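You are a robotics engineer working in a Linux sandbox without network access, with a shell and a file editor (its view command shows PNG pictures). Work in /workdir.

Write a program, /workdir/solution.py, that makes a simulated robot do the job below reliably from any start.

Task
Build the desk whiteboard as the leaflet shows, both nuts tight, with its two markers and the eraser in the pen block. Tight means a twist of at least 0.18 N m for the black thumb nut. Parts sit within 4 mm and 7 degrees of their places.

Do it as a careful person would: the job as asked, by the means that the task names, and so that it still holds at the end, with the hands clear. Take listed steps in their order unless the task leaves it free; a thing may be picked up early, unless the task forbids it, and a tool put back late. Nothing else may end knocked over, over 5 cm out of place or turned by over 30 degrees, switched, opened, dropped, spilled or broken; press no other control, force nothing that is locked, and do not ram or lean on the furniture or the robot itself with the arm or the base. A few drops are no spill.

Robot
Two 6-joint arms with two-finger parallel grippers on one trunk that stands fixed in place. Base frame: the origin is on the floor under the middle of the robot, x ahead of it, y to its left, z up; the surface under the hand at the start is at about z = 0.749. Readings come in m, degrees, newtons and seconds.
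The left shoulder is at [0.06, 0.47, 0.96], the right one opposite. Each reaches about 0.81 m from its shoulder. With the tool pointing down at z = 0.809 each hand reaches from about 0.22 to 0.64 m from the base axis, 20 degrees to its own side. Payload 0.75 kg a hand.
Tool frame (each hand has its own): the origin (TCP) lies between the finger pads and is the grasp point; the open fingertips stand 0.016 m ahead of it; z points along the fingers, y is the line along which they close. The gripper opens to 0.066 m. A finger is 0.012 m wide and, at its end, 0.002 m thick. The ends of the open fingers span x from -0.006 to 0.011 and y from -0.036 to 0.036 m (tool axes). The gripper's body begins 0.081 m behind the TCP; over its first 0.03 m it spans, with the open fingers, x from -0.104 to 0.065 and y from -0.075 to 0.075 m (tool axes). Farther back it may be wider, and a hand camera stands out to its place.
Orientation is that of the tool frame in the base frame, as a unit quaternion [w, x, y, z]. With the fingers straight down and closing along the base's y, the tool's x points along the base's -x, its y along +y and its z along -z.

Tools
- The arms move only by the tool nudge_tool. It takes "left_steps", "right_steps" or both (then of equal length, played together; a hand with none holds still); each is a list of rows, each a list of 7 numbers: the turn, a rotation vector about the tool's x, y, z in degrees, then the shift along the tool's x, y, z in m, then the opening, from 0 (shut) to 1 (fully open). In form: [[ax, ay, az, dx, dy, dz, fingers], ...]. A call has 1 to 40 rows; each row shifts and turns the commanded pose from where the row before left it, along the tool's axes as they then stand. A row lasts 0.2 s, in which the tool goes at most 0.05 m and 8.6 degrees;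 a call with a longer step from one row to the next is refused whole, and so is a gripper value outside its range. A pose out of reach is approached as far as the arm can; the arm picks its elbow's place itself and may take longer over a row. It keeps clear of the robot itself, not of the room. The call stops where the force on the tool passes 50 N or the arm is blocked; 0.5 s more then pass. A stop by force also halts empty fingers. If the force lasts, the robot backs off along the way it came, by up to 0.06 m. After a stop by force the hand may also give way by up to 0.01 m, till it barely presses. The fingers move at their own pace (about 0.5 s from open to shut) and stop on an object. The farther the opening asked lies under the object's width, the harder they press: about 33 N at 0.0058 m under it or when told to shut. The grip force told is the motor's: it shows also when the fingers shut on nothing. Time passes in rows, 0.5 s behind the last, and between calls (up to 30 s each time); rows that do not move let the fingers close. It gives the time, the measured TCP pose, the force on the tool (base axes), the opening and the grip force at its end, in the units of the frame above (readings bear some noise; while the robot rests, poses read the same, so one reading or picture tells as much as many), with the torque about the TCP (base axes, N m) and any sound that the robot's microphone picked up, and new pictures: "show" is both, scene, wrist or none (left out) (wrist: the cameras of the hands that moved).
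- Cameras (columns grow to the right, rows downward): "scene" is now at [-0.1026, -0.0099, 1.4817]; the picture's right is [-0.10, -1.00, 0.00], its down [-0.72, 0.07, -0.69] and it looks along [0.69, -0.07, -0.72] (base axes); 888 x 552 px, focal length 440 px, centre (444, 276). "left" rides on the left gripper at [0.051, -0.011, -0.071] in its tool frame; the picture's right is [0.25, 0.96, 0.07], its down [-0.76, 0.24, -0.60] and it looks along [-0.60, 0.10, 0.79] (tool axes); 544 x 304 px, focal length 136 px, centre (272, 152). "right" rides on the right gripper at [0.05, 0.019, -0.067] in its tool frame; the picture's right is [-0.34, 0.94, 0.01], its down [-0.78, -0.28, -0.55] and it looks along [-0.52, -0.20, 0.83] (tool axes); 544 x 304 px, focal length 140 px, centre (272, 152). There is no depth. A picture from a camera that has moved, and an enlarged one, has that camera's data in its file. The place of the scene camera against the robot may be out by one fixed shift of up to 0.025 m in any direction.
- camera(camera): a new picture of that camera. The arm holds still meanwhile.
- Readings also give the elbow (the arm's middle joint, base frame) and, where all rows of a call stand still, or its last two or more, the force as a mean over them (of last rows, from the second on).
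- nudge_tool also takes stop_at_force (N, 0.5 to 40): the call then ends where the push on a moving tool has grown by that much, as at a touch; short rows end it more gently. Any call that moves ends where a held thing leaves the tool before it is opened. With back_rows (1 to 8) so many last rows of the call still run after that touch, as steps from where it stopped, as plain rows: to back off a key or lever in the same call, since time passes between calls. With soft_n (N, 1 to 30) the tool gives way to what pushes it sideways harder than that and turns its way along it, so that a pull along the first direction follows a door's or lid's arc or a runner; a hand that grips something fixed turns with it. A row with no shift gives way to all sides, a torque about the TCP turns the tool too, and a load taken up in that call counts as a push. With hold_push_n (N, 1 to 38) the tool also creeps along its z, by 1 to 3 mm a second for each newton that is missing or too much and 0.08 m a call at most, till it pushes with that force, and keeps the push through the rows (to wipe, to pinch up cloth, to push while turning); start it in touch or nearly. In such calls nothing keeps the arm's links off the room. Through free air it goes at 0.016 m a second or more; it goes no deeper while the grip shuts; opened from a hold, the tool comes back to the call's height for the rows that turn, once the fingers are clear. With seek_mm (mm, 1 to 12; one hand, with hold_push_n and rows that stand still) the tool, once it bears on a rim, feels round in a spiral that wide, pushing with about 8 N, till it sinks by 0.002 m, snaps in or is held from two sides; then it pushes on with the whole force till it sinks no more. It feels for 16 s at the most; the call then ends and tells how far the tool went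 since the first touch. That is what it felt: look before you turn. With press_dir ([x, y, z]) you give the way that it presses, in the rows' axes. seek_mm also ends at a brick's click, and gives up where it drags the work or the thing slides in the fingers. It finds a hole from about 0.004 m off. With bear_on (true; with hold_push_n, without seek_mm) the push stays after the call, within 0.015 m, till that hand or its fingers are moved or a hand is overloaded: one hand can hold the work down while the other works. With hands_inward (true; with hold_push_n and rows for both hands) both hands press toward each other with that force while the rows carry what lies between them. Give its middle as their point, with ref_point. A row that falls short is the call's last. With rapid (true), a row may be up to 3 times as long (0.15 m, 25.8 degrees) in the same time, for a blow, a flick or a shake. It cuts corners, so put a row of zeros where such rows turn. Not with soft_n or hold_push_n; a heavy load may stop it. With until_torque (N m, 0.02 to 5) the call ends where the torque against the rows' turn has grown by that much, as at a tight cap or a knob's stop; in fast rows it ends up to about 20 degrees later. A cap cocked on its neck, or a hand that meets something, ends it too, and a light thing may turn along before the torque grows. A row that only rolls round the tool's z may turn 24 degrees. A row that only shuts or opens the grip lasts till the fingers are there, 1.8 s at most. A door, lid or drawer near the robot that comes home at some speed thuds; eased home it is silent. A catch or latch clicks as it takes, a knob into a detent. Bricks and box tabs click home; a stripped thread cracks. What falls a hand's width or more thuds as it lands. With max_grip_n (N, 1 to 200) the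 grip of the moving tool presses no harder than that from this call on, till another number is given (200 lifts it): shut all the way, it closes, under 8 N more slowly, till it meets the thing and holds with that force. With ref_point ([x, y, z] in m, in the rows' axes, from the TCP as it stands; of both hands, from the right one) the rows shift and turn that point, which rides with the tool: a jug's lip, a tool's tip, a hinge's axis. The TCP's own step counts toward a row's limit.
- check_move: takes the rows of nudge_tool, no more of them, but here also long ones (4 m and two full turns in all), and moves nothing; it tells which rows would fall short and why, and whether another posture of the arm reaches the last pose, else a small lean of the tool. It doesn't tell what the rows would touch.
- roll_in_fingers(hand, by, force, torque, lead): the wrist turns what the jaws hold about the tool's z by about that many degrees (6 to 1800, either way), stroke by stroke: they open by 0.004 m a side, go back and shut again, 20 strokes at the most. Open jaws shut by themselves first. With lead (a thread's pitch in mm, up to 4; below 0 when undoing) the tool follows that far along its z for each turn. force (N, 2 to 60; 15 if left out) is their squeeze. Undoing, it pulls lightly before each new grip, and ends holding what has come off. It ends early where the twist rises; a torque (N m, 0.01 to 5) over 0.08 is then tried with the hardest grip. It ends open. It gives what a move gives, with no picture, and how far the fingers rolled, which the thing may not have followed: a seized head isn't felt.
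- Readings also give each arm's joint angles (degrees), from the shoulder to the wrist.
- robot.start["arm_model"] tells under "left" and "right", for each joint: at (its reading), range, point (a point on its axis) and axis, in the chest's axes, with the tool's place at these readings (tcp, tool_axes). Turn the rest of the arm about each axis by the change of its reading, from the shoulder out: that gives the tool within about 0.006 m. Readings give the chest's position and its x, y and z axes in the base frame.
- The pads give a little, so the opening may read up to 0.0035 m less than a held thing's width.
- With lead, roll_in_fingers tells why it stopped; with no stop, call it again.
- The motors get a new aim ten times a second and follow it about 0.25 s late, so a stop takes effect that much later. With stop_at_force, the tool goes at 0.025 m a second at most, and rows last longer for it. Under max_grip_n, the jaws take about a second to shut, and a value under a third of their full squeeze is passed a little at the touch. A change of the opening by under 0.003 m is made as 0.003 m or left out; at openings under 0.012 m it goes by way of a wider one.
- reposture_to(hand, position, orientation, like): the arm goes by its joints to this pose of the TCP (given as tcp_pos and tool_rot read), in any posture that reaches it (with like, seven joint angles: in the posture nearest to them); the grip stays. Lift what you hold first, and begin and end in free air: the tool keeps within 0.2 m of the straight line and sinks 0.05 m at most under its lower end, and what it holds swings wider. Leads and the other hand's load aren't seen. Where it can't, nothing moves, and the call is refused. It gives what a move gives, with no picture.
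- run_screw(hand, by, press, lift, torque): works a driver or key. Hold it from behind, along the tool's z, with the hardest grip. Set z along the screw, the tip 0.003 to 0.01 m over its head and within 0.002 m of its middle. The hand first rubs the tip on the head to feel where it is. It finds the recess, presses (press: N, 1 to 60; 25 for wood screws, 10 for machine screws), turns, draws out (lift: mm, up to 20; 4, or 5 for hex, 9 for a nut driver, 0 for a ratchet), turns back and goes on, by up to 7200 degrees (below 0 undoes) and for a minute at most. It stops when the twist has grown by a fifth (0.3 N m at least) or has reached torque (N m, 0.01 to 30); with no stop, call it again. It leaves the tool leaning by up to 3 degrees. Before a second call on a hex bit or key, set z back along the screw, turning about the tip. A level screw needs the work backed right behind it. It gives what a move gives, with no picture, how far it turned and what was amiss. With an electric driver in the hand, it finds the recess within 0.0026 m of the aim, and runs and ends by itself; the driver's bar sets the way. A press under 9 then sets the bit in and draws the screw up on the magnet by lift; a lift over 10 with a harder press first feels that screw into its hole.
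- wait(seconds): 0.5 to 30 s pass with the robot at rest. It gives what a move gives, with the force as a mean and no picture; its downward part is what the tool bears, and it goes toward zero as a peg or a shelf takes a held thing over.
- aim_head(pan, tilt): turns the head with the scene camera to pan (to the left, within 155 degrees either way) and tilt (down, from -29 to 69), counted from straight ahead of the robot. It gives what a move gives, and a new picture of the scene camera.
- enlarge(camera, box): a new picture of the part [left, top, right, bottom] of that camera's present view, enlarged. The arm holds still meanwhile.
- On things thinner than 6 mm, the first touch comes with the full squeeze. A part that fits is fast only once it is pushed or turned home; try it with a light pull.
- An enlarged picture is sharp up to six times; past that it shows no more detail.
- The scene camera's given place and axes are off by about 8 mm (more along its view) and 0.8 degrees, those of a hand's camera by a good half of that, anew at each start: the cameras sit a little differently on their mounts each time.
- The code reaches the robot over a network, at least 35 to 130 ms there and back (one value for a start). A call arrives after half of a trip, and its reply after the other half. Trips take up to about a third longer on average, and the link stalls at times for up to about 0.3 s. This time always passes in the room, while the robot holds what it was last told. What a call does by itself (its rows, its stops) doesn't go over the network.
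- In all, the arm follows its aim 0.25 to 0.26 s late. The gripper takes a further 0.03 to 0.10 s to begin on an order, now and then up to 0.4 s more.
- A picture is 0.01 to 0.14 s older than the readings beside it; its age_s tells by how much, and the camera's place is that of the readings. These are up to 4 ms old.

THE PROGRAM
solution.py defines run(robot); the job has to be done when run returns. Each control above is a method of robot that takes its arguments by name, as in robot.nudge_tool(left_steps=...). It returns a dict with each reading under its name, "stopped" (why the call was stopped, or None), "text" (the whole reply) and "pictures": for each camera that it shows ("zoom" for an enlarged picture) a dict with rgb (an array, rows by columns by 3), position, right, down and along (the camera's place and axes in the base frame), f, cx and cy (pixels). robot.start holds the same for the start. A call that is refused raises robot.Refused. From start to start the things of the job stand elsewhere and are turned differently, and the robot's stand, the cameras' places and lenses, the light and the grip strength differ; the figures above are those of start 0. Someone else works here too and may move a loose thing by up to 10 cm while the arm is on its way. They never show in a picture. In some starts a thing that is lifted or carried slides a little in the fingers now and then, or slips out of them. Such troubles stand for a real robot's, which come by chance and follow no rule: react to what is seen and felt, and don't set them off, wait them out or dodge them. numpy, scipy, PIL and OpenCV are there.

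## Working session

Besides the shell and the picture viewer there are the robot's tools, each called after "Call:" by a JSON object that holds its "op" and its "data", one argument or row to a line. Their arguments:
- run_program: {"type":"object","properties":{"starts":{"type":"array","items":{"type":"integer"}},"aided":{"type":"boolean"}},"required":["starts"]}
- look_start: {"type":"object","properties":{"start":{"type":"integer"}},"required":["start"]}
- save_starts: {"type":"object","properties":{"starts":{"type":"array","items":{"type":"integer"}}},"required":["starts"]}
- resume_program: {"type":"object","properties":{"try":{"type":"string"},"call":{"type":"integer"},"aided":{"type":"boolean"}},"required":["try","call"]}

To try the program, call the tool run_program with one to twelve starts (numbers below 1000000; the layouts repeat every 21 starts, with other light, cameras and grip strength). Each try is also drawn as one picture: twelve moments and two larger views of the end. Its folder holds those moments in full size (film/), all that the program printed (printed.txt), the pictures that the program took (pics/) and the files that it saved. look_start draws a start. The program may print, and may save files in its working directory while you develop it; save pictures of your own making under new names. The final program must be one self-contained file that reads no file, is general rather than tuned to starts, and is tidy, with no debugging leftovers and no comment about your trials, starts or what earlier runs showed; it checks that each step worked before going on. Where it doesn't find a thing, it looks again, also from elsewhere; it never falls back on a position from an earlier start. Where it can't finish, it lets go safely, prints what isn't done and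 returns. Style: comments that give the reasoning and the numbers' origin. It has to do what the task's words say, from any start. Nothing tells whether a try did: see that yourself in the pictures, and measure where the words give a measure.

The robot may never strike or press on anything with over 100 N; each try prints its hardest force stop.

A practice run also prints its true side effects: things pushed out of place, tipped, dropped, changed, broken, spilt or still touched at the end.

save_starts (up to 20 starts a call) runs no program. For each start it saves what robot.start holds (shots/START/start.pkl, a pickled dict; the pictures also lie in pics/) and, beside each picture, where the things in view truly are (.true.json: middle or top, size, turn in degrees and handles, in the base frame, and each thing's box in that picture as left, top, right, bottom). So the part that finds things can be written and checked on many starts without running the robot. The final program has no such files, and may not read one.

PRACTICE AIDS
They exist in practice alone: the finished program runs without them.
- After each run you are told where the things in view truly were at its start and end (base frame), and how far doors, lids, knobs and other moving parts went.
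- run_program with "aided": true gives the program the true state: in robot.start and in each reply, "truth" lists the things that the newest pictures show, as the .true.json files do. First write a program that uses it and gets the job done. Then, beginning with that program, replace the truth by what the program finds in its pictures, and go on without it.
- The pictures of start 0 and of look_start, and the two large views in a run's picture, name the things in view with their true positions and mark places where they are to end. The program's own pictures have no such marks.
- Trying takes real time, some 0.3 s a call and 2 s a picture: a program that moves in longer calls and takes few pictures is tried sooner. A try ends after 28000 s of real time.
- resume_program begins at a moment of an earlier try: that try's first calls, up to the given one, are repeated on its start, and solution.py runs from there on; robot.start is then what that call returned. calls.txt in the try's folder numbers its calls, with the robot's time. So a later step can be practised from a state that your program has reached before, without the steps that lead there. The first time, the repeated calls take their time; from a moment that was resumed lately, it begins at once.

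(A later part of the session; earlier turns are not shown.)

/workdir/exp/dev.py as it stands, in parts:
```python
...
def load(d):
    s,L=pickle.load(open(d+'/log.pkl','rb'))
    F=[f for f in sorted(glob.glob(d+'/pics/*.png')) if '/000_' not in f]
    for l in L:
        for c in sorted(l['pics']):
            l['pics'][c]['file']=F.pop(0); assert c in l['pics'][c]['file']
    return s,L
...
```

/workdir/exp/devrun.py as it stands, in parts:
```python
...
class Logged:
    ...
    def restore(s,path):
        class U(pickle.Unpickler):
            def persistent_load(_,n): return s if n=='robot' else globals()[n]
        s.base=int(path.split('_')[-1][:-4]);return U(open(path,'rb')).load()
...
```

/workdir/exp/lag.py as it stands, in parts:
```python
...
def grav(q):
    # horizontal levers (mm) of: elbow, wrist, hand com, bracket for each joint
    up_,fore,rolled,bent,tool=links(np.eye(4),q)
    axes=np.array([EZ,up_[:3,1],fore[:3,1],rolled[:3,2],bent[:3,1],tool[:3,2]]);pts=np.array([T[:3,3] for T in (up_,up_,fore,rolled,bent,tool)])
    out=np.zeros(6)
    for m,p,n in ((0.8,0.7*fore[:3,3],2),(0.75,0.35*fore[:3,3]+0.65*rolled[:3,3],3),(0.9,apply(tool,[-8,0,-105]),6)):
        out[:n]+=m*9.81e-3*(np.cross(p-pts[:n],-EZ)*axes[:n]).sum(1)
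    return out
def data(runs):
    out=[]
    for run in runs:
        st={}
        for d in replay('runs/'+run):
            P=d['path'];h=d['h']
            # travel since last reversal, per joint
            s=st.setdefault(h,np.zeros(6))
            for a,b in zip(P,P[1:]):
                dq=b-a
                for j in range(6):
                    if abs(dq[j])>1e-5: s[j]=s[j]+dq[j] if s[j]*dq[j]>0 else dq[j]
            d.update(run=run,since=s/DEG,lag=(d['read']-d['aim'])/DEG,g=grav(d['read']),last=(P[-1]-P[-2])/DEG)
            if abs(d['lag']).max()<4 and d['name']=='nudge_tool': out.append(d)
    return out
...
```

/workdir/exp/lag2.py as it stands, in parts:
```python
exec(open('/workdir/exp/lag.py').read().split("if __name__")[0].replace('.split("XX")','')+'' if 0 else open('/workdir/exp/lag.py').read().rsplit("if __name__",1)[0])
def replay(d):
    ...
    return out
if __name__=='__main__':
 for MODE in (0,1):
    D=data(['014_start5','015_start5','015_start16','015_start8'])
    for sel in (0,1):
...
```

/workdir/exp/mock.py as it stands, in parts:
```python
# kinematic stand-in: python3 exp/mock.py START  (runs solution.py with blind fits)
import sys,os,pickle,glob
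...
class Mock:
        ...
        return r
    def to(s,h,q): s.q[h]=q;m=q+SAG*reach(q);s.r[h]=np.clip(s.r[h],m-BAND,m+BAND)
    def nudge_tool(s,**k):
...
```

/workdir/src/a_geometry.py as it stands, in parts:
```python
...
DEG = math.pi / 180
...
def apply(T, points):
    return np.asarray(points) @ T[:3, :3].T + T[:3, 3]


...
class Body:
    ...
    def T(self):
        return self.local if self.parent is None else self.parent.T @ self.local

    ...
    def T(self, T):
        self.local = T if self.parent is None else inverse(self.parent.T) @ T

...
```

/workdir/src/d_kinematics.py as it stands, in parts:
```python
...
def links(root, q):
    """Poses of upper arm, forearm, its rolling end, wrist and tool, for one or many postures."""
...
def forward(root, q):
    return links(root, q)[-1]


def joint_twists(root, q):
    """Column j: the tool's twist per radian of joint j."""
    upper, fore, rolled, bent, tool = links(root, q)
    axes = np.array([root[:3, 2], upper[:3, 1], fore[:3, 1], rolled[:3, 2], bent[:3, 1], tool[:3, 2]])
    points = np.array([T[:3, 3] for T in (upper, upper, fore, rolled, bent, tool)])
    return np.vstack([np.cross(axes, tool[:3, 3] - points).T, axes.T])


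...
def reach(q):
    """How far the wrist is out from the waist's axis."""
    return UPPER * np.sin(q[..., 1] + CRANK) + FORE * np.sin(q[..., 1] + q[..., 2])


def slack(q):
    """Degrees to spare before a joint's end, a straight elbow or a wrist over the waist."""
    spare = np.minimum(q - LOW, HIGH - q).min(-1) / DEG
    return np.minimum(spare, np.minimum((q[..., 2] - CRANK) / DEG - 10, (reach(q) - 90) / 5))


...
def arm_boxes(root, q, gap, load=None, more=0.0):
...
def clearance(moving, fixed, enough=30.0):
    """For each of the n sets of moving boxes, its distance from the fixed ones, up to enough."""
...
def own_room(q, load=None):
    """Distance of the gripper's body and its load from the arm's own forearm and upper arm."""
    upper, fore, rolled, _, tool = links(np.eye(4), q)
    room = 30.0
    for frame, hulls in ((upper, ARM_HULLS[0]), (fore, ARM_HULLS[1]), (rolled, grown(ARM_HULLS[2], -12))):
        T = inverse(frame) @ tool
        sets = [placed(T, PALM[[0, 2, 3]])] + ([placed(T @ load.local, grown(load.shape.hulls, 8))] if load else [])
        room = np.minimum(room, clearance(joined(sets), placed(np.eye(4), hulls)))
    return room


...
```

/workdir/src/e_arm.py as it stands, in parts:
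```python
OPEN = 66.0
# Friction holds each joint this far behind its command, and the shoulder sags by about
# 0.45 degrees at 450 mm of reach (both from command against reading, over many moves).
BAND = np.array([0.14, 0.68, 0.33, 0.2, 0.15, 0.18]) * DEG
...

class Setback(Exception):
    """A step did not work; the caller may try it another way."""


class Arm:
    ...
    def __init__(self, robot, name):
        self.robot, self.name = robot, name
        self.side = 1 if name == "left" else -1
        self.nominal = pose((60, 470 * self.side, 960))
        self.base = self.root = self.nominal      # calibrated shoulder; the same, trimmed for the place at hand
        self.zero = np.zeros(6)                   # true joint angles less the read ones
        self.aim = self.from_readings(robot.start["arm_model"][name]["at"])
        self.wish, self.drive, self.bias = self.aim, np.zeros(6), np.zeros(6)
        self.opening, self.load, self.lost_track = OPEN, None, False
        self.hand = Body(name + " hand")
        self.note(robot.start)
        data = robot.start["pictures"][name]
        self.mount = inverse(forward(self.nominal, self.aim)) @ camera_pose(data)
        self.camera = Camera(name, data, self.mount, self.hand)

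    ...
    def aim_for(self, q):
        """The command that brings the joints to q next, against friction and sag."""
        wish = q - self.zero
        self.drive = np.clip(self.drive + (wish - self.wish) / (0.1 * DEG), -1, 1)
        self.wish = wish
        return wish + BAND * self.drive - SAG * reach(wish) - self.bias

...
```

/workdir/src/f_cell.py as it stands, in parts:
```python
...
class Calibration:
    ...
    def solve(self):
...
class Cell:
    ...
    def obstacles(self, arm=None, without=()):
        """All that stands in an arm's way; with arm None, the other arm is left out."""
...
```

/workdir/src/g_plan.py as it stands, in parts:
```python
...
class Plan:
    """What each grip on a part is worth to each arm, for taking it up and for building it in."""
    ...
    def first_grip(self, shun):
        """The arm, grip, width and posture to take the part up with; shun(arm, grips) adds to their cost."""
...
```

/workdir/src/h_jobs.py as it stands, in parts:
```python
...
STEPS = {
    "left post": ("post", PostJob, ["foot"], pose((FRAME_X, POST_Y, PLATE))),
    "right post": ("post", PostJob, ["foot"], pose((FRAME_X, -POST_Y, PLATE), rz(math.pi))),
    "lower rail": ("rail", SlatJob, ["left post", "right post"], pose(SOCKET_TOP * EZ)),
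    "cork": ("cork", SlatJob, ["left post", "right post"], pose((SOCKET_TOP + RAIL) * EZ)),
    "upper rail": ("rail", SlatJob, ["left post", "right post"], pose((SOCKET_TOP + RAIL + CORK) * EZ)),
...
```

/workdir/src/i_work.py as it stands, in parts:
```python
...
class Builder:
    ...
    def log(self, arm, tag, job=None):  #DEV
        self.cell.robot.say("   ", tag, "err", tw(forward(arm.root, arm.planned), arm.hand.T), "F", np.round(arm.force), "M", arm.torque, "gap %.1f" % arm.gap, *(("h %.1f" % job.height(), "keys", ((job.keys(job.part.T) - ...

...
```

```bash
cd /workdir && cat > exp/lag3.py <<'E'
exec(open('/workdir/exp/lag2.py').read().rsplit("if __name__",1)[0]);MODE=0
D=data(sys.argv[1:] or ['014_start5','015_start5','015_start16','015_start8'])
segs=sorted({(d['run'],d['h'],d['seg']) for d in D})
for useE in (0,1):
  X=[];y=[];J_=[];dd=[]
  for d in D:
    J=joint_twists(d['root'],d['aim']);p=forward(d['root'],d['aim'])[:3,3]-[400,0,950]
    A=np.eye(6);A[:3,3:]=np.cross(np.eye(3),p).T;B=np.linalg.solve(J,A)*[1,1,1,DEG,DEG,DEG]/DEG
    if abs(d['read'][4])<20*DEG: continue
    for j in range(6):
        if abs(d['since'][j])<2.5: continue
        x=np.zeros(30+6*len(segs));s=np.sign(d['since'][j]);x[5*j:5*j+5]=[1,d['g'][j],s,s*abs(d['g'][j]),np.clip(d['last'][j],-3,3)]
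        k=30+6*segs.index((d['run'],d['h'],d['seg']));x[k:k+6]=B[j]*useE;X.append(x);y.append(d['lag'][j]);J_.append(j);dd.append(d)
  X=np.array(X);y=np.array(y);J_=np.array(J_)
  c=np.linalg.solve(X.T@X/.04+np.diag(np.r_[[.01]*30,np.tile([.1]*3+[2]*3,len(segs))]),X.T@y/.04);r=y-X@c
  print(c[:30].reshape(6,5));print([round(r[J_==j].std(),2) for j in range(6)])
for s,e in zip(segs,c[30:].reshape(-1,6)):
    n=sum((d['run'],d['h'],d['seg'])==s for d in D)
    if n>6: print(s,n,e)
E
OMP_NUM_THREADS=1 python3 exp/lag3.py
```

```text
[[-0.01  0.   -0.21  0.    0.16]
 [-0.15  0.14 -0.19 -0.08 -0.04]
 [ 0.23 -0.   -0.46 -0.    0.04]
 [ 0.05  0.25 -0.08 -0.26 -0.  ]
 [ 0.09  0.33 -0.17 -0.02 -0.04]
 [ 0.    5.45 -0.18 -1.6  -0.01]]
[np.float64(0.26), np.float64(0.4), np.float64(0.57), np.float64(0.36), np.float64(0.34), np.float64(0.38)]
[[ 0.01  0.   -0.16  0.    0.05]
 [-0.02  0.13 -0.21 -0.08 -0.03]
 [ 0.6  -0.01  0.04 -0.15 -0.03]
 [ 0.05  0.55 -0.07 -0.1  -0.07]
 [ 0.02  0.27 -0.18  0.07 -0.11]
 [ 0.01  4.65 -0.11 -2.53 -0.03]]
[np.float64(0.14), np.float64(0.23), np.float64(0.34), np.float64(0.19), np.float64(0.27), np.float64(0.28)]
('014_start5', 'left', 0) 8 [ 2.22 -2.29  9.13 -0.74 -0.64  0.  ]
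('014_start5', 'left', 1) 7 [-0.26  0.81 -0.34  0.06  0.14 -0.05]
('014_start5', 'left', 2) 25 [-0.75 -0.63  1.71 -0.14 -0.11 -0.08]
('014_start5', 'right', 0) 8 [ 2.91  1.49 10.46  0.88 -0.9  -0.05]
('015_start16', 'left', 2) 52 [-0.09 -0.77 -0.25  0.05 -0.02 -0.18]
('015_start16', 'right', 0) 10 [ 1.82  1.81 11.9   1.01 -0.88  0.02]
('015_start16', 'right', 2) 14 [ 0.88  0.68  0.06 -0.08 -0.06 -0.  ]
('015_start5', 'left', 0) 8 [ 1.58 -2.32  9.34 -0.81 -0.51 -0.08]
('015_start5', 'left', 2) 30 [-0.2   0.02 -0.7   0.19  0.15 -0.18]
('015_start5', 'left', 4) 37 [ 1.2  -0.03  0.15 -0.02  0.01  0.2 ]
('015_start5', 'right', 0) 9 [-0.02  0.89  9.73  0.83 -0.65  0.13]
('015_start5', 'right', 2) 50 [ 0.92  0.82  0.63 -0.01 -0.01  0.04]
('015_start8', 'left', 1) 7 [ 0.45 -1.95  2.47 -0.34  0.08  0.31]
('015_start8', 'right', 0) 9 [ 2.42  1.39  6.39  0.38 -0.93  0.09]
```

```bash
cd /workdir && cat > exp/lag4.py <<'E'
exec(open('/workdir/exp/lag2.py').read().rsplit("if __name__",1)[0]);MODE=0
D=[d for d in data(['015_start16']) if d['h']=='left' and d['seg']==2]
np.set_printoptions(formatter={'float':lambda x:'%5.2f'%x})
for d in D[:46]:
    tq=joint_twists(d['root'],d['read']).T@np.r_[d['F']/1e3,d['M']]
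    print('%3d'%d['n'],'%2d'%len(d['path']),''.join(('+' if s>1.5 else '>' if s>0 else '<' if s>-1.5 else '-') for s in d['since']),d['lag'],'tq',tq[[0,1,2,4]],'g',d['g'][[1,2,4]],'%.0f'%d['gap'])
E
OMP_NUM_THREADS=1 python3 exp/lag4.py
```

```text
 29  7 --+-++ [ 0.38  1.34  0.10  0.02 -0.61  0.19] tq [-0.51  1.56 -1.76 -1.52] g [ 5.69  3.25 -0.04] 66
 32 14 ++--+- [-0.22  0.25  0.77  0.35 -0.10  0.20] tq [-0.66  0.84  3.78  2.50] g [ 8.76  3.63 -0.18] 66
 35  8 +-+--- [-0.18  1.46 -0.29  0.14  0.45  0.18] tq [ 0.39 -0.09 -3.27 -1.87] g [ 5.35  3.78  0.01] 66
 38 18 -+-+++ [ 0.03  0.07  1.07 -0.36 -0.47 -0.40] tq [ 1.81 -0.30  2.65  2.17] g [ 8.60  3.31 -0.40] 66
 41 21 +-+--- [-0.10  1.04 -0.09  0.17  0.48  0.00] tq [-0.19 -0.26 -3.15 -1.75] g [ 3.33  4.32  0.30] 66
 75 21 +++--- [-0.30  0.37 -0.11 -0.01  0.21 -0.01] tq [ 0.02 -1.20 -0.36  0.83] g [ 7.66  2.77 -0.55] 32
 78  6 +-+>-- [-0.22  1.99 -0.24 -0.25  0.26  0.20] tq [-1.47  1.09 -2.70 -2.20] g [ 7.52  2.65 -0.56] 32
 79  5 +-++-- [-0.28  1.90 -0.13 -0.52  0.20 -0.03] tq [-1.55  1.51 -2.27 -2.14] g [ 7.41  2.61 -0.56] 32
 80  4 +-++-< [-0.31  1.67  0.11 -0.37 -0.00  0.12] tq [-1.44  1.38 -2.39 -2.14] g [ 7.35  2.58 -0.56] 32
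 81  3 +-++-< [-0.32  1.64  0.27 -0.34 -0.00  0.12] tq [-2.11 -0.58 -3.48 -1.61] g [ 7.34  2.57 -0.56] 16
 82 10 +-->++ [-0.11  1.94  0.59 -0.46 -0.37 -0.10] tq [-0.18  2.48  0.68 -1.51] g [ 7.21  2.86 -0.53] 16
 85 32 -+++-+ [ 0.02  0.45 -0.26 -0.63  0.44  0.15] tq [-0.43 -1.70 -1.58  0.25] g [ 6.87  3.57 -0.33] 16
 89  7 <+++-- [-0.15  0.25  0.06 -0.26  0.19  0.01] tq [-0.15 -1.97 -1.72  0.38] g [ 6.92  3.42 -0.38] 16
 93  7 <+>+>- [ 0.17  0.36  0.17 -0.40 -0.26  0.18] tq [ 0.60 -1.56 -0.59  0.31] g [ 6.97  3.37 -0.39] 16
 94  7 <+>+>- [ 0.07  0.17 -0.10 -0.72 -0.42  0.62] tq [ 0.05 -1.60 -1.40  0.03] g [ 6.98  3.41 -0.39] 16
 95  7 <+>+>- [-0.02  0.18 -0.04 -0.76 -0.16  0.23] tq [-0.10 -1.38 -1.39  0.01] g [ 6.97  3.40 -0.39] 16
 96  7 <+>+>- [ 0.20  0.30 -0.03 -0.14 -0.44  0.00] tq [ 0.67 -1.42 -0.87  0.28] g [ 6.98  3.39 -0.40] 16
 97  7 <+>+>- [ 0.08  0.39 -0.12 -0.35 -0.32  0.29] tq [-0.06 -1.86 -1.64  0.00] g [ 6.98  3.39 -0.40] 16
 98  5 <+>+>- [-0.05 -0.16 -0.25  0.26  0.17  0.52] tq [ 0.37 -5.20 -2.78  1.10] g [ 7.03  3.33 -0.43] 16
 99 18 <->>>< [-0.08  1.85 -0.05 -0.33 -0.05  0.02] tq [-1.08  2.63 -0.53 -1.18] g [ 7.04  3.28 -0.42] 16
100  6 <+>+>- [-0.01  0.35 -0.12 -0.26 -0.48  0.45] tq [ 0.12 -1.75 -1.22  0.39] g [ 7.11  3.17 -0.46] 16
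101  5 <+++>- [-0.06 -0.32 -0.19 -0.01  0.08  0.36] tq [ 0.15 -5.05 -2.03  1.20] g [ 7.13  3.15 -0.47] 16
102  4 <-<+>> [-0.03  1.73  0.31 -0.25 -0.40  0.17] tq [-0.30  2.76  0.65 -1.08] g [ 7.13  3.15 -0.47] 16
103  3 <-<+>> [ 0.00  1.72  0.31 -0.13 -0.38  0.18] tq [-1.28  2.58 -0.41 -1.40] g [ 7.13  3.15 -0.48] 25
104  8 --+-++ [ 0.30  1.79 -0.07  0.40 -0.62 -0.41] tq [-1.12  2.92 -1.03 -1.91] g [ 6.59  3.15 -0.46] 25
105 26 +---++ [-0.66  1.15  0.81  0.78 -0.08 -0.22] tq [-0.33  1.75  1.33 -0.29] g [ 3.43  4.42  0.39] 25
107 14 -+--++ [-0.14  0.18  0.66  0.63 -0.44 -0.42] tq [-1.22  0.08  2.50  1.37] g [ 6.62  3.11 -0.36] 32
110  6 ->+--+ [ 0.01  0.47 -0.26  0.34  0.13 -0.23] tq [ 0.19 -1.45 -1.11  0.38] g [ 6.65  3.02 -0.36] 32
111  5 ->+--+ [ 0.12  0.43 -0.38  0.54  0.23 -0.29] tq [ 0.28 -1.43 -1.15  0.34] g [ 6.65  2.99 -0.36] 32
112  4 ->+--+ [ 0.09  0.62 -0.43  0.67  0.10 -0.39] tq [-0.24 -1.05 -0.21  0.76] g [ 6.68  2.95 -0.36] 32
113  3 ->+--+ [ 0.09  0.63 -0.40  0.48  0.08 -0.11] tq [ 0.18 -1.47 -0.89  0.30] g [ 6.68  2.95 -0.36] 16
114 10 ---++- [ 0.04  1.96  0.44  0.14 -0.03  0.33] tq [ 0.00  2.55  1.01 -1.11] g [ 6.47  3.27 -0.31] 16
117 26 -+-+-- [ 0.06  0.48  0.82  0.34  0.28  0.02] tq [-1.58  0.67  3.01  3.06] g [10.30  4.48  0.32] 16
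121  8 ->+--+ [ 0.18  0.58 -0.13  0.57  0.50 -0.37] tq [ 0.25 -2.22 -1.43 -0.19] g [10.30  4.46  0.30] 16
125  7 <>><<> [ 0.07  0.72 -0.16  0.67  0.43 -0.27] tq [ 0.15 -1.78 -1.02  0.02] g [10.31  4.46  0.30] 16
126  5 >>+--+ [-0.02  0.55 -0.12  0.95  0.45 -0.36] tq [ 0.65 -2.32 -1.56 -0.32] g [10.31  4.44  0.29] 16
127  6 >++--+ [ 0.03  0.69 -0.41  0.76  0.71 -0.21] tq [-0.10 -2.01 -1.21 -0.00] g [10.34  4.41  0.27] 16
128  5 >++--+ [ 0.17  0.34 -1.02  0.37  1.20 -0.66] tq [-0.42 -4.43 -1.09  1.30] g [10.35  4.41  0.27] 16
129  4 >-<->< [-0.13  2.01  0.20  0.77  0.28 -0.44] tq [-0.28  2.16  1.82  0.63] g [10.35  4.41  0.27] 16
130  3 >-<->< [-0.12  2.01  0.18  0.54  0.29 -0.14] tq [ 0.62 -1.92 -2.24 -1.08] g [10.35  4.41  0.27] 25
131  8 +-+-++ [-0.08  2.63 -0.19  0.19  0.11 -0.06] tq [ 1.99  1.43 -3.16 -3.68] g [ 9.93  4.36  0.23] 25
132 20 +-++++ [-0.24  1.35 -0.06 -0.41 -0.20 -0.10] tq [-0.27 -0.57 -3.22 -2.17] g [ 3.44  4.40  0.37] 25
134 13 -++<-- [ 0.14  0.07 -0.03 -0.02  0.52  0.50] tq [ 0.34 -1.53 -1.31  0.02] g [ 6.23  3.04  0.05] 28
137  6 -++>-- [ 0.09  0.21 -0.16  0.01  0.31  0.25] tq [ 0.30 -1.24 -1.18 -0.06] g [ 6.37  2.87  0.05] 28
138  5 >++>-< [ 0.03  0.44 -0.44  0.05  0.62  0.24] tq [ 0.07 -1.41 -0.65  0.33] g [ 6.45  2.79  0.06] 28
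139  4 >++>-< [-0.00  0.46 -0.49  0.01  0.54  0.24] tq [-0.06 -1.59 -1.14  0.07] g [ 6.47  2.73  0.06] 28
```

```bash
cd /workdir && cat > exp/lag5.py <<'E'
exec(open('/workdir/exp/lag2.py').read().rsplit("if __name__",1)[0]);MODE=0
from scipy.optimize import least_squares
def prep(runs):
    S=[]
    for run in runs:
        R=replay('runs/'+run)
        for h in ('left','right'):
            E=[d for d in R if d['h']==h and d['seg']>0]
            for d in E:
                d['G']=np.array([grav(q) for q in d['path'][1:]]);d['J']=joint_twists(d['root'],d['read'])*np.array([1,1,1,100,100,100])[:,None];d['run']=run
            S.append(E)
    return S
def res(x,S,info=False):
    sag,b0,b1=x.reshape(3,6)*DEG;out=[];I=[]
    for E in S:
        q=None
        for d in E:
            for a,g in zip(d['path'][1:],d['G']):
                m=a+sag*g;b=np.abs(b0+b1*np.abs(g));q=m if q is None else np.clip(q,m-b,m+b)
            if d['name']=='nudge_tool' and d['G'][-1][1]>4: out.append(d['J']@(d['read']-q));I.append(d)
    return (np.array(out),I) if info else np.r_[np.ravel(out),(x-X0)*3]
X0=np.array([0,.13,.14,.4,.4,4, .15,.2,.2,.1,.15,.15, 0,.08,.08,.1,.1,.1])
if __name__=='__main__':
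  runs=sys.argv[1:] or ['014_start5','015_start5','015_start16','015_start8']
  for rr in [runs]+[[r] for r in runs[1:]]:
    S=prep(rr);x=least_squares(res,X0,args=(S,),loss='soft_l1',max_nfev=12).x;r,I=res(x,S,True)
    print(rr,len(r));print(np.round(x.reshape(3,6),3).tolist());print('mad',1.48*np.median(abs(r),0),'diff',1.48*np.median(abs(np.diff(r,axis=0)[[len(d['path'])<9 for d in I[1:]]]),0))
    if rr==['015_start16']:
        for e,d in list(zip(r,I))[8:44]: print(d['n'],len(d['path']),np.round(e,1))
E
OMP_NUM_THREADS=1 python3 exp/lag5.py
```

```text
['014_start5', '015_start5', '015_start16', '015_start8'] 234
[[0.0, 0.139, 0.108, 0.484, 0.334, 3.979], [0.118, 0.056, 0.474, 0.127, 0.202, 0.197], [0.0, 0.091, -0.017, 0.098, -0.073, 0.126]]
mad [0.85 0.93 1.51 0.33 0.34 0.27] diff [0.74 0.72 1.2  0.3  0.35 0.29]
['015_start5'] 123
[[0.0, 0.141, 0.108, 0.526, 0.359, 4.057], [0.118, 0.151, 0.36, 0.115, 0.309, 0.213], [-0.0, 0.081, 0.022, 0.034, -0.307, 0.148]]
mad [0.72 0.94 1.46 0.38 0.39 0.29] diff [0.77 0.69 1.29 0.32 0.35 0.27]
['015_start16'] 68
[[0.0, 0.146, 0.097, 0.398, 0.303, 3.906], [0.126, 0.059, 0.562, 0.181, 0.159, 0.178], [0.0, 0.095, -0.048, 0.039, 0.212, 0.071]]
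mad [0.75 0.66 0.94 0.29 0.28 0.3 ] diff [0.81 0.62 0.84 0.34 0.28 0.28]
78 6 [ 0.  -0.4 -0.   0.4  0.1 -0.1]
79 5 [-1.  -0.9 -0.5  0.1 -0.1  0.2]
80 4 [-1.  -0.6  0.1 -0.   0.  -0.3]
81 3 [-1.6 -0.2 -0.1  0.1  0.2 -0.4]
82 10 [ 0.1 -0.2 -0.7 -0.   0.2  0.1]
85 32 [ 0.1 -0.3 -0.1  0.4 -0.   0.2]
89 7 [-0.4  0.3 -0.  -0.  -0.1  0.1]
93 7 [-0.4  1.3 -1.3  0.3  0.2  0.3]
94 7 [-0.5 -0.3  0.6  0.1  0.2 -0.1]
95 7 [-1.   0.   0.6 -0.3  0.1  0.5]
96 7 [ 0.3  0.2 -0.1 -0.1 -0.1 -0.1]
97 7 [-0.1 -0.4 -0.4  0.3  0.  -0.1]
98 5 [ 1.1 -1.6  7.   0.6 -1.8 -0.7]
99 18 [-0.4 -0.5 -1.2 -0.1  0.2 -0.1]
100 6 [-0.1 -0.5 -0.3  0.4  0.1 -0.5]
101 5 [ 1.1 -1.1  7.3 -0.  -1.6 -0.2]
102 4 [-0.1 -1.4  1.   0.2 -0.2 -0.4]
103 3 [ 0.2 -1.3  1.3  0.3 -0.4 -0.5]
104 8 [ 0.8  0.3 -1.3 -0.   0.1 -0.2]
107 14 [ 0.2 -1.1  0.3  0.5  0.  -0.3]
110 6 [ 0.6 -0.7 -0.6 -0.1  0.1 -0.1]
111 5 [ 0.7  0.4 -0.2  0.1  0.1 -0.1]
112 4 [ 0.7  0.6 -1.7  0.3  0.4 -0.1]
113 3 [ 0.9  0.2 -1.6  0.1  0.  -0.2]
114 10 [ 0.1 -0.5 -1.2 -0.1  0.3 -0.8]
117 26 [ 0.   0.3 -0.9  0.5 -0.2  0.1]
121 8 [ 0.6  0.6 -0.3  0.3  0.1  0.1]
125 7 [ 0.  -0.2 -1.5  0.4 -0.1 -0.2]
126 5 [ 0.2  0.3 -0.6  0.7 -0.4 -0.2]
127 6 [ 0.7  0.5 -0.2  0.5 -0.2 -0.5]
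128 5 [ 2.  -0.4  8.  -0.8 -0.  -0.1]
129 4 [ 0.9 -0.4  4.4 -0.1 -0.2  0.2]
130 3 [ 0.8 -0.8  4.9 -0.3 -0.3 -0.1]
131 8 [ 0.1 -0.3 -0.4 -0.2  0.2 -0.3]
134 13 [-1.1  0.7  0.9  0.3  0.4 -0.6]
137 6 [-0.   0.3  0.5  0.3 -0.  -0.4]
['015_start8'] 9
[[0.0, 0.137, 0.112, 0.487, -0.005, 3.997], [0.153, -0.086, 0.327, 0.163, 0.163, 0.196], [-0.0, 0.111, 0.014, 0.007, 0.072, 0.101]]
mad [1.03 0.98 1.05 0.26 0.34 0.18] diff [1.87 1.35 2.19 0.43 0.19 0.34]
```

```bash
cd /workdir
cat runs/015_start5/printed.txt | tail; tail -5 runs/015_start5/calls.txt | cut -c1-200; ls runs/015_start5/film; python3 -c "
import pickle
s,L=pickle.load(open('runs/015_start5/log.pkl','rb'))
print(L[277]['r']['text']);print(L[280]['r']['text'])"
```

```text
277 446.3 s nudge_tool
278 448.3 s nudge_tool
279 448.4 s enlarge
280 448.5 s enlarge
281 451.2 s nudge_tool
00_0s.png
01_21s.png
02_41s.png
03_70s.png
04_96s.png
05_124s.png
06_151s.png
07_197s.png
08_246s.png
09_309s.png
10_368s.png
11_451s.png
t: 448.3
left_tcp_pos: [0.5099, 0.2944, 0.8079]
left_tool_rot: [0.004, -0.024, 1.0, -0.003]
left_ft_force: [-0.2, -0.2, -9.2]
left_ft_torque: [-0.05, -0.29, -0.06]
left_finger_gap: 0.0129
left_grip_force: 32.8
left_joint angles: [21.3, 36.5, 0.0, 85.4, 0.1, 57.6, 24.0]
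left_elbow: [0.2711, 0.3879, 1.1661]
right_tcp_pos: [0.3818, -0.533, 1.1338]
right_tool_rot: [0.199, 0.274, 0.94, 0.043]
right_ft_force: [8.2, -1.4, 5.0]
right_ft_torque: [0.03, -0.21, 0.01]
right_finger_gap: 0.0199
right_grip_force: 0.1
right_joint angles: [-13.3, -19.8, 0.0, 99.3, 3.8, 77.4, 19.0]
right_elbow: [0.016, -0.459, 1.2619]
left joints allow a turn about the tool's z of: [200.0, -150.0]
chest position: [0.0001, -0.0001, 0.9601]
chest axes: [[1.0, 0.0, 0.0], [0.0, 1.0, 0.0], [0.0, 0.0, 1.0]]
head pan, tilt: [-0.8, 45.1]
t: 451.2
left_tcp_pos: [0.5197, 0.2078, 0.9196]
left_tool_rot: [0.044, 0.001, 0.985, -0.165]
left_ft_force: [-8.3, 2.8, -2.1]
left_ft_torque: [-0.17, -0.24, 0.09]
left_finger_gap: 0.0
left_grip_force: 25.3
left_joint angles: [24.0, 28.9, 0.0, 77.9, 17.3, 61.8, 17.2]
left_elbow: [0.2402, 0.3901, 1.1942]
right_tcp_pos: [0.3817, -0.5334, 1.1338]
right_tool_rot: [0.199, 0.274, 0.94, 0.042]
right_ft_force: [1.9, -1.8, 2.2]
right_ft_torque: [0.12, 0.13, 0.01]
right_finger_gap: 0.0199
right_grip_force: 0.0
right_joint angles: [-13.3, -19.8, 0.0, 99.3, 3.7, 77.4, 19.0]
right_elbow: [0.016, -0.459, 1.2619]
left joints allow a turn about the tool's z of: [190.0, -150.0]
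chest position: [0.0001, -0.0001, 0.9601]
chest axes: [[1.0, 0.0, 0.0], [0.0, 1.0, 0.0], [0.0, 0.0, 1.0]]
head pan, tilt: [-0.8, 45.1]
stopped in row 6 (left hand): the held thing left the tool; the commanded pose is now the measured one
```

View /workdir/runs/015_start5/film.png

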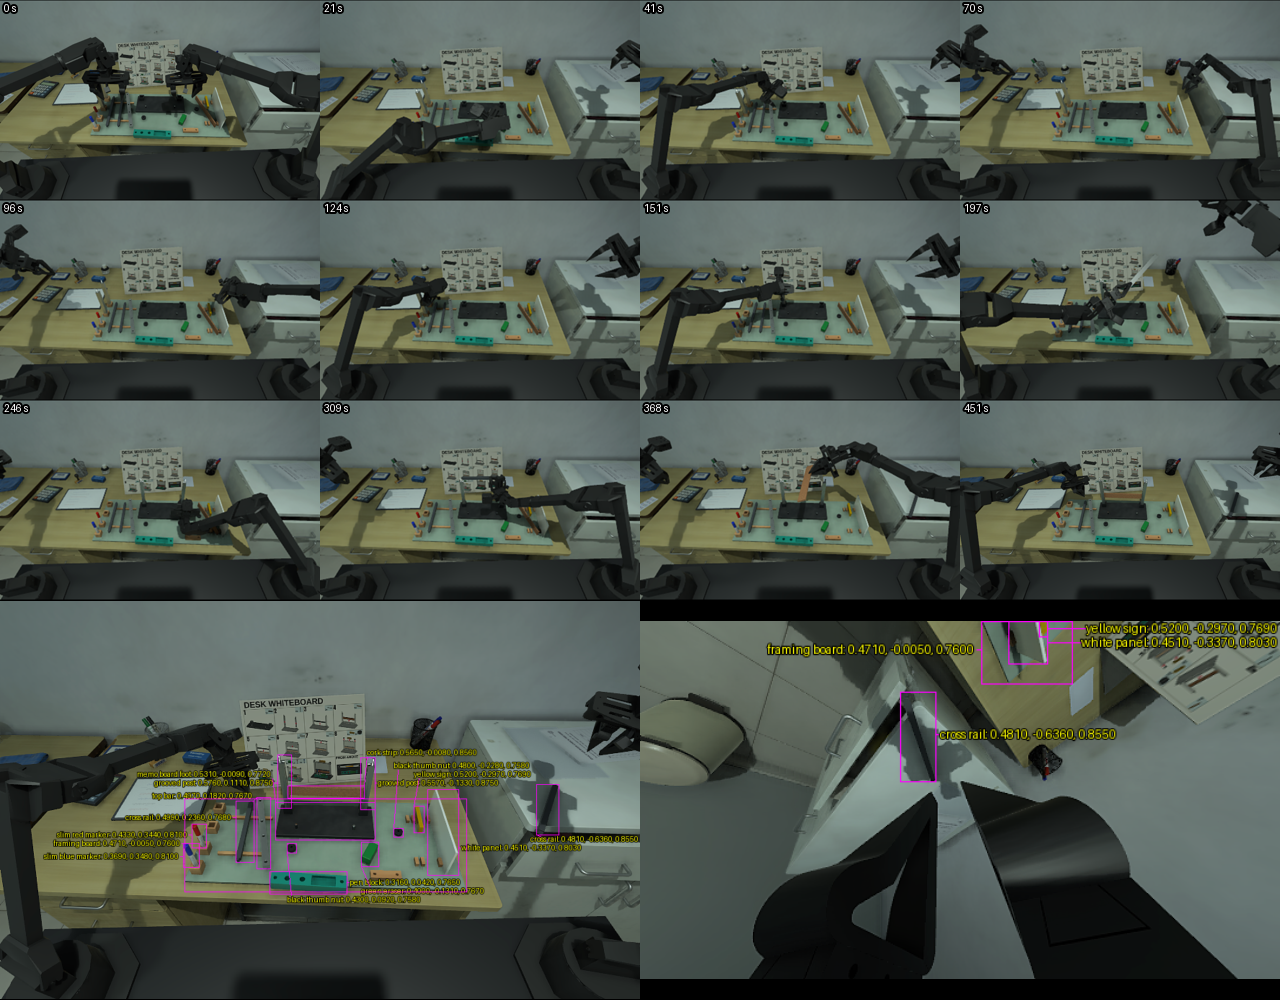

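```bash
cd /workdir && python3 - <<'E'
import re
p='src/e_arm.py';s=open(p).read()
a=s.index("# Friction holds each joint");b=s.index("class Setback")
s=s[:a]+'''# A joint sags under the arm's weight, and its friction, which grows with that load, holds it behind
# its command. Degrees per N m, degrees, degrees per N m: fitted to commands against readings, they
# tell where the hand comes to rest to about a millimetre.
SAG = np.array([0, 0.14, 0.108, 0.48, 0.33, 4]) * DEG
STICK = np.array([0.12, 0.06, 0.33, 0.13, 0.18, 0.19]) * DEG
RUB = np.array([0, 0.091, 0.02, 0.1, 0, 0]) * DEG


def burden(q):
    """The torque of the arm's weight on each joint (N m), from a lumped mass on each long link and the hand."""
    upper, fore, rolled, _, tool = links(np.eye(4), q)
    J, torque = joint_twists(np.eye(4), q), np.zeros(6)
    for kg, point, joints in ((0.8, 0.7 * fore[:3, 3], 2), (0.75, 0.35 * fore[:3, 3] + 0.65 * rolled[:3, 3], 3),
                              (0.9, apply(tool, (-8, 0, -105)), 6)):
        x, y, _ = point - tool[:3, 3]
        torque[:joints] -= 9.81e-3 * kg * (J[2] + J[3] * y - J[4] * x)[:joints]
    return torque


'''+s[b:]
s=s.replace('''        return wish + BAND * self.drive - SAG * reach(wish) - self.bias''','''        load = burden(wish)
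        return wish + (STICK + RUB * np.abs(load)) * self.drive - SAG * load - self.bias''')
s=s.replace("self.opening, self.load, self.lost_track = OPEN, None, False","self.opening, self.load, self.lost_track = OPEN, None, True")
s=s.replace("    upper, fore, rolled, _, tool = links(np.eye(4), q)\n    J, torque","    _, fore, rolled, _, tool = links(np.eye(4), q)\n    J, torque")
open(p,'w').write(s)
p='exp/mock.py';s=open(p).read()
s=s.replace("m=q+SAG*reach(q);s.r[h]=np.clip(s.r[h],m-BAND,m+BAND)","g=burden(q);m=q+SAG*g;B=STICK+RUB*abs(g);s.r[h]=np.clip(s.r[h],m-B,m+B)")
open(p,'w').write(s)
E
sed -n '/===== left post/,$p' runs/015_start8/out.txt | cut -c1-250; ls runs/015_start8
cat > /tmp/t.py <<'E'
exec(open('/workdir/exp/lag.py').read().rsplit("if __name__",1)[0])
q=np.array([.1,.4,1.2,.5,.8,.3]);print(grav(q),burden(q))
class R:
    start={};Refused=Exception
    def say(s,*a): print(*a)
os.chdir('/tmp');L=Logged(R);L.say=print;c=L.restore(glob.glob('/workdir/runs/015_start8/state_cal*')[0])
b=Builder(c);kind,Kind,mates,place=STEPS['left post'];part=min((p for p in c.parts if p.name==kind),key=lambda p:p.T[0,3]);job=Kind(c,part,[c.foot],place);pl=Plan(c,job)
arm,grip,w,q=pl.first_grip(lambda a,T:0);print(arm.planned/DEG,q/DEG,arm.gap)
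for g in (32,66): print(clearance(arm_boxes(arm.root,q,g),c.obstacles(arm)),own_room(q),slack(q))
E
python3 /tmp/t.py
```

```text
[72 t100 w85 c13] ===== left post
[72 t100 w85 c13]   plan post direct [3.29 3.52] take 0.8 build [1.22 0.83] best 3.3 left [  0.     6.72 120.06] z [-0.   -0.71 -0.71] y [ 1.  0. -0.]
[72 t100 w85 c13] CRASH Setback('the left arm has no free way') go:1173 < take:1588 < bring:1713 < step:1727 < main:1805 < run:1798
calls.txt
film
film.png
fit
log.pkl
out.txt
pics
printed.txt
solution.py
state_cal_72.pkl
[ 0.    8.42  4.7  -0.25  0.54  0.04] [ 0.    8.42  4.7  -0.25  0.54  0.04]
  plan post direct [3.29 3.52] take 0.8 build [1.22 0.83] best 3.3 left [  0.     6.72 120.06] z [-0.   -0.71 -0.71] y [ 1.  0. -0.]
[ 11.95 -19.99 100.   150.   -75.   126.13] [ -53.47    9.07  122.3    67.6    34.26 -101.08] 66.0
[13.79] [30.] 48.24677110736883
[26.79] [30.] 48.24677110736883
```

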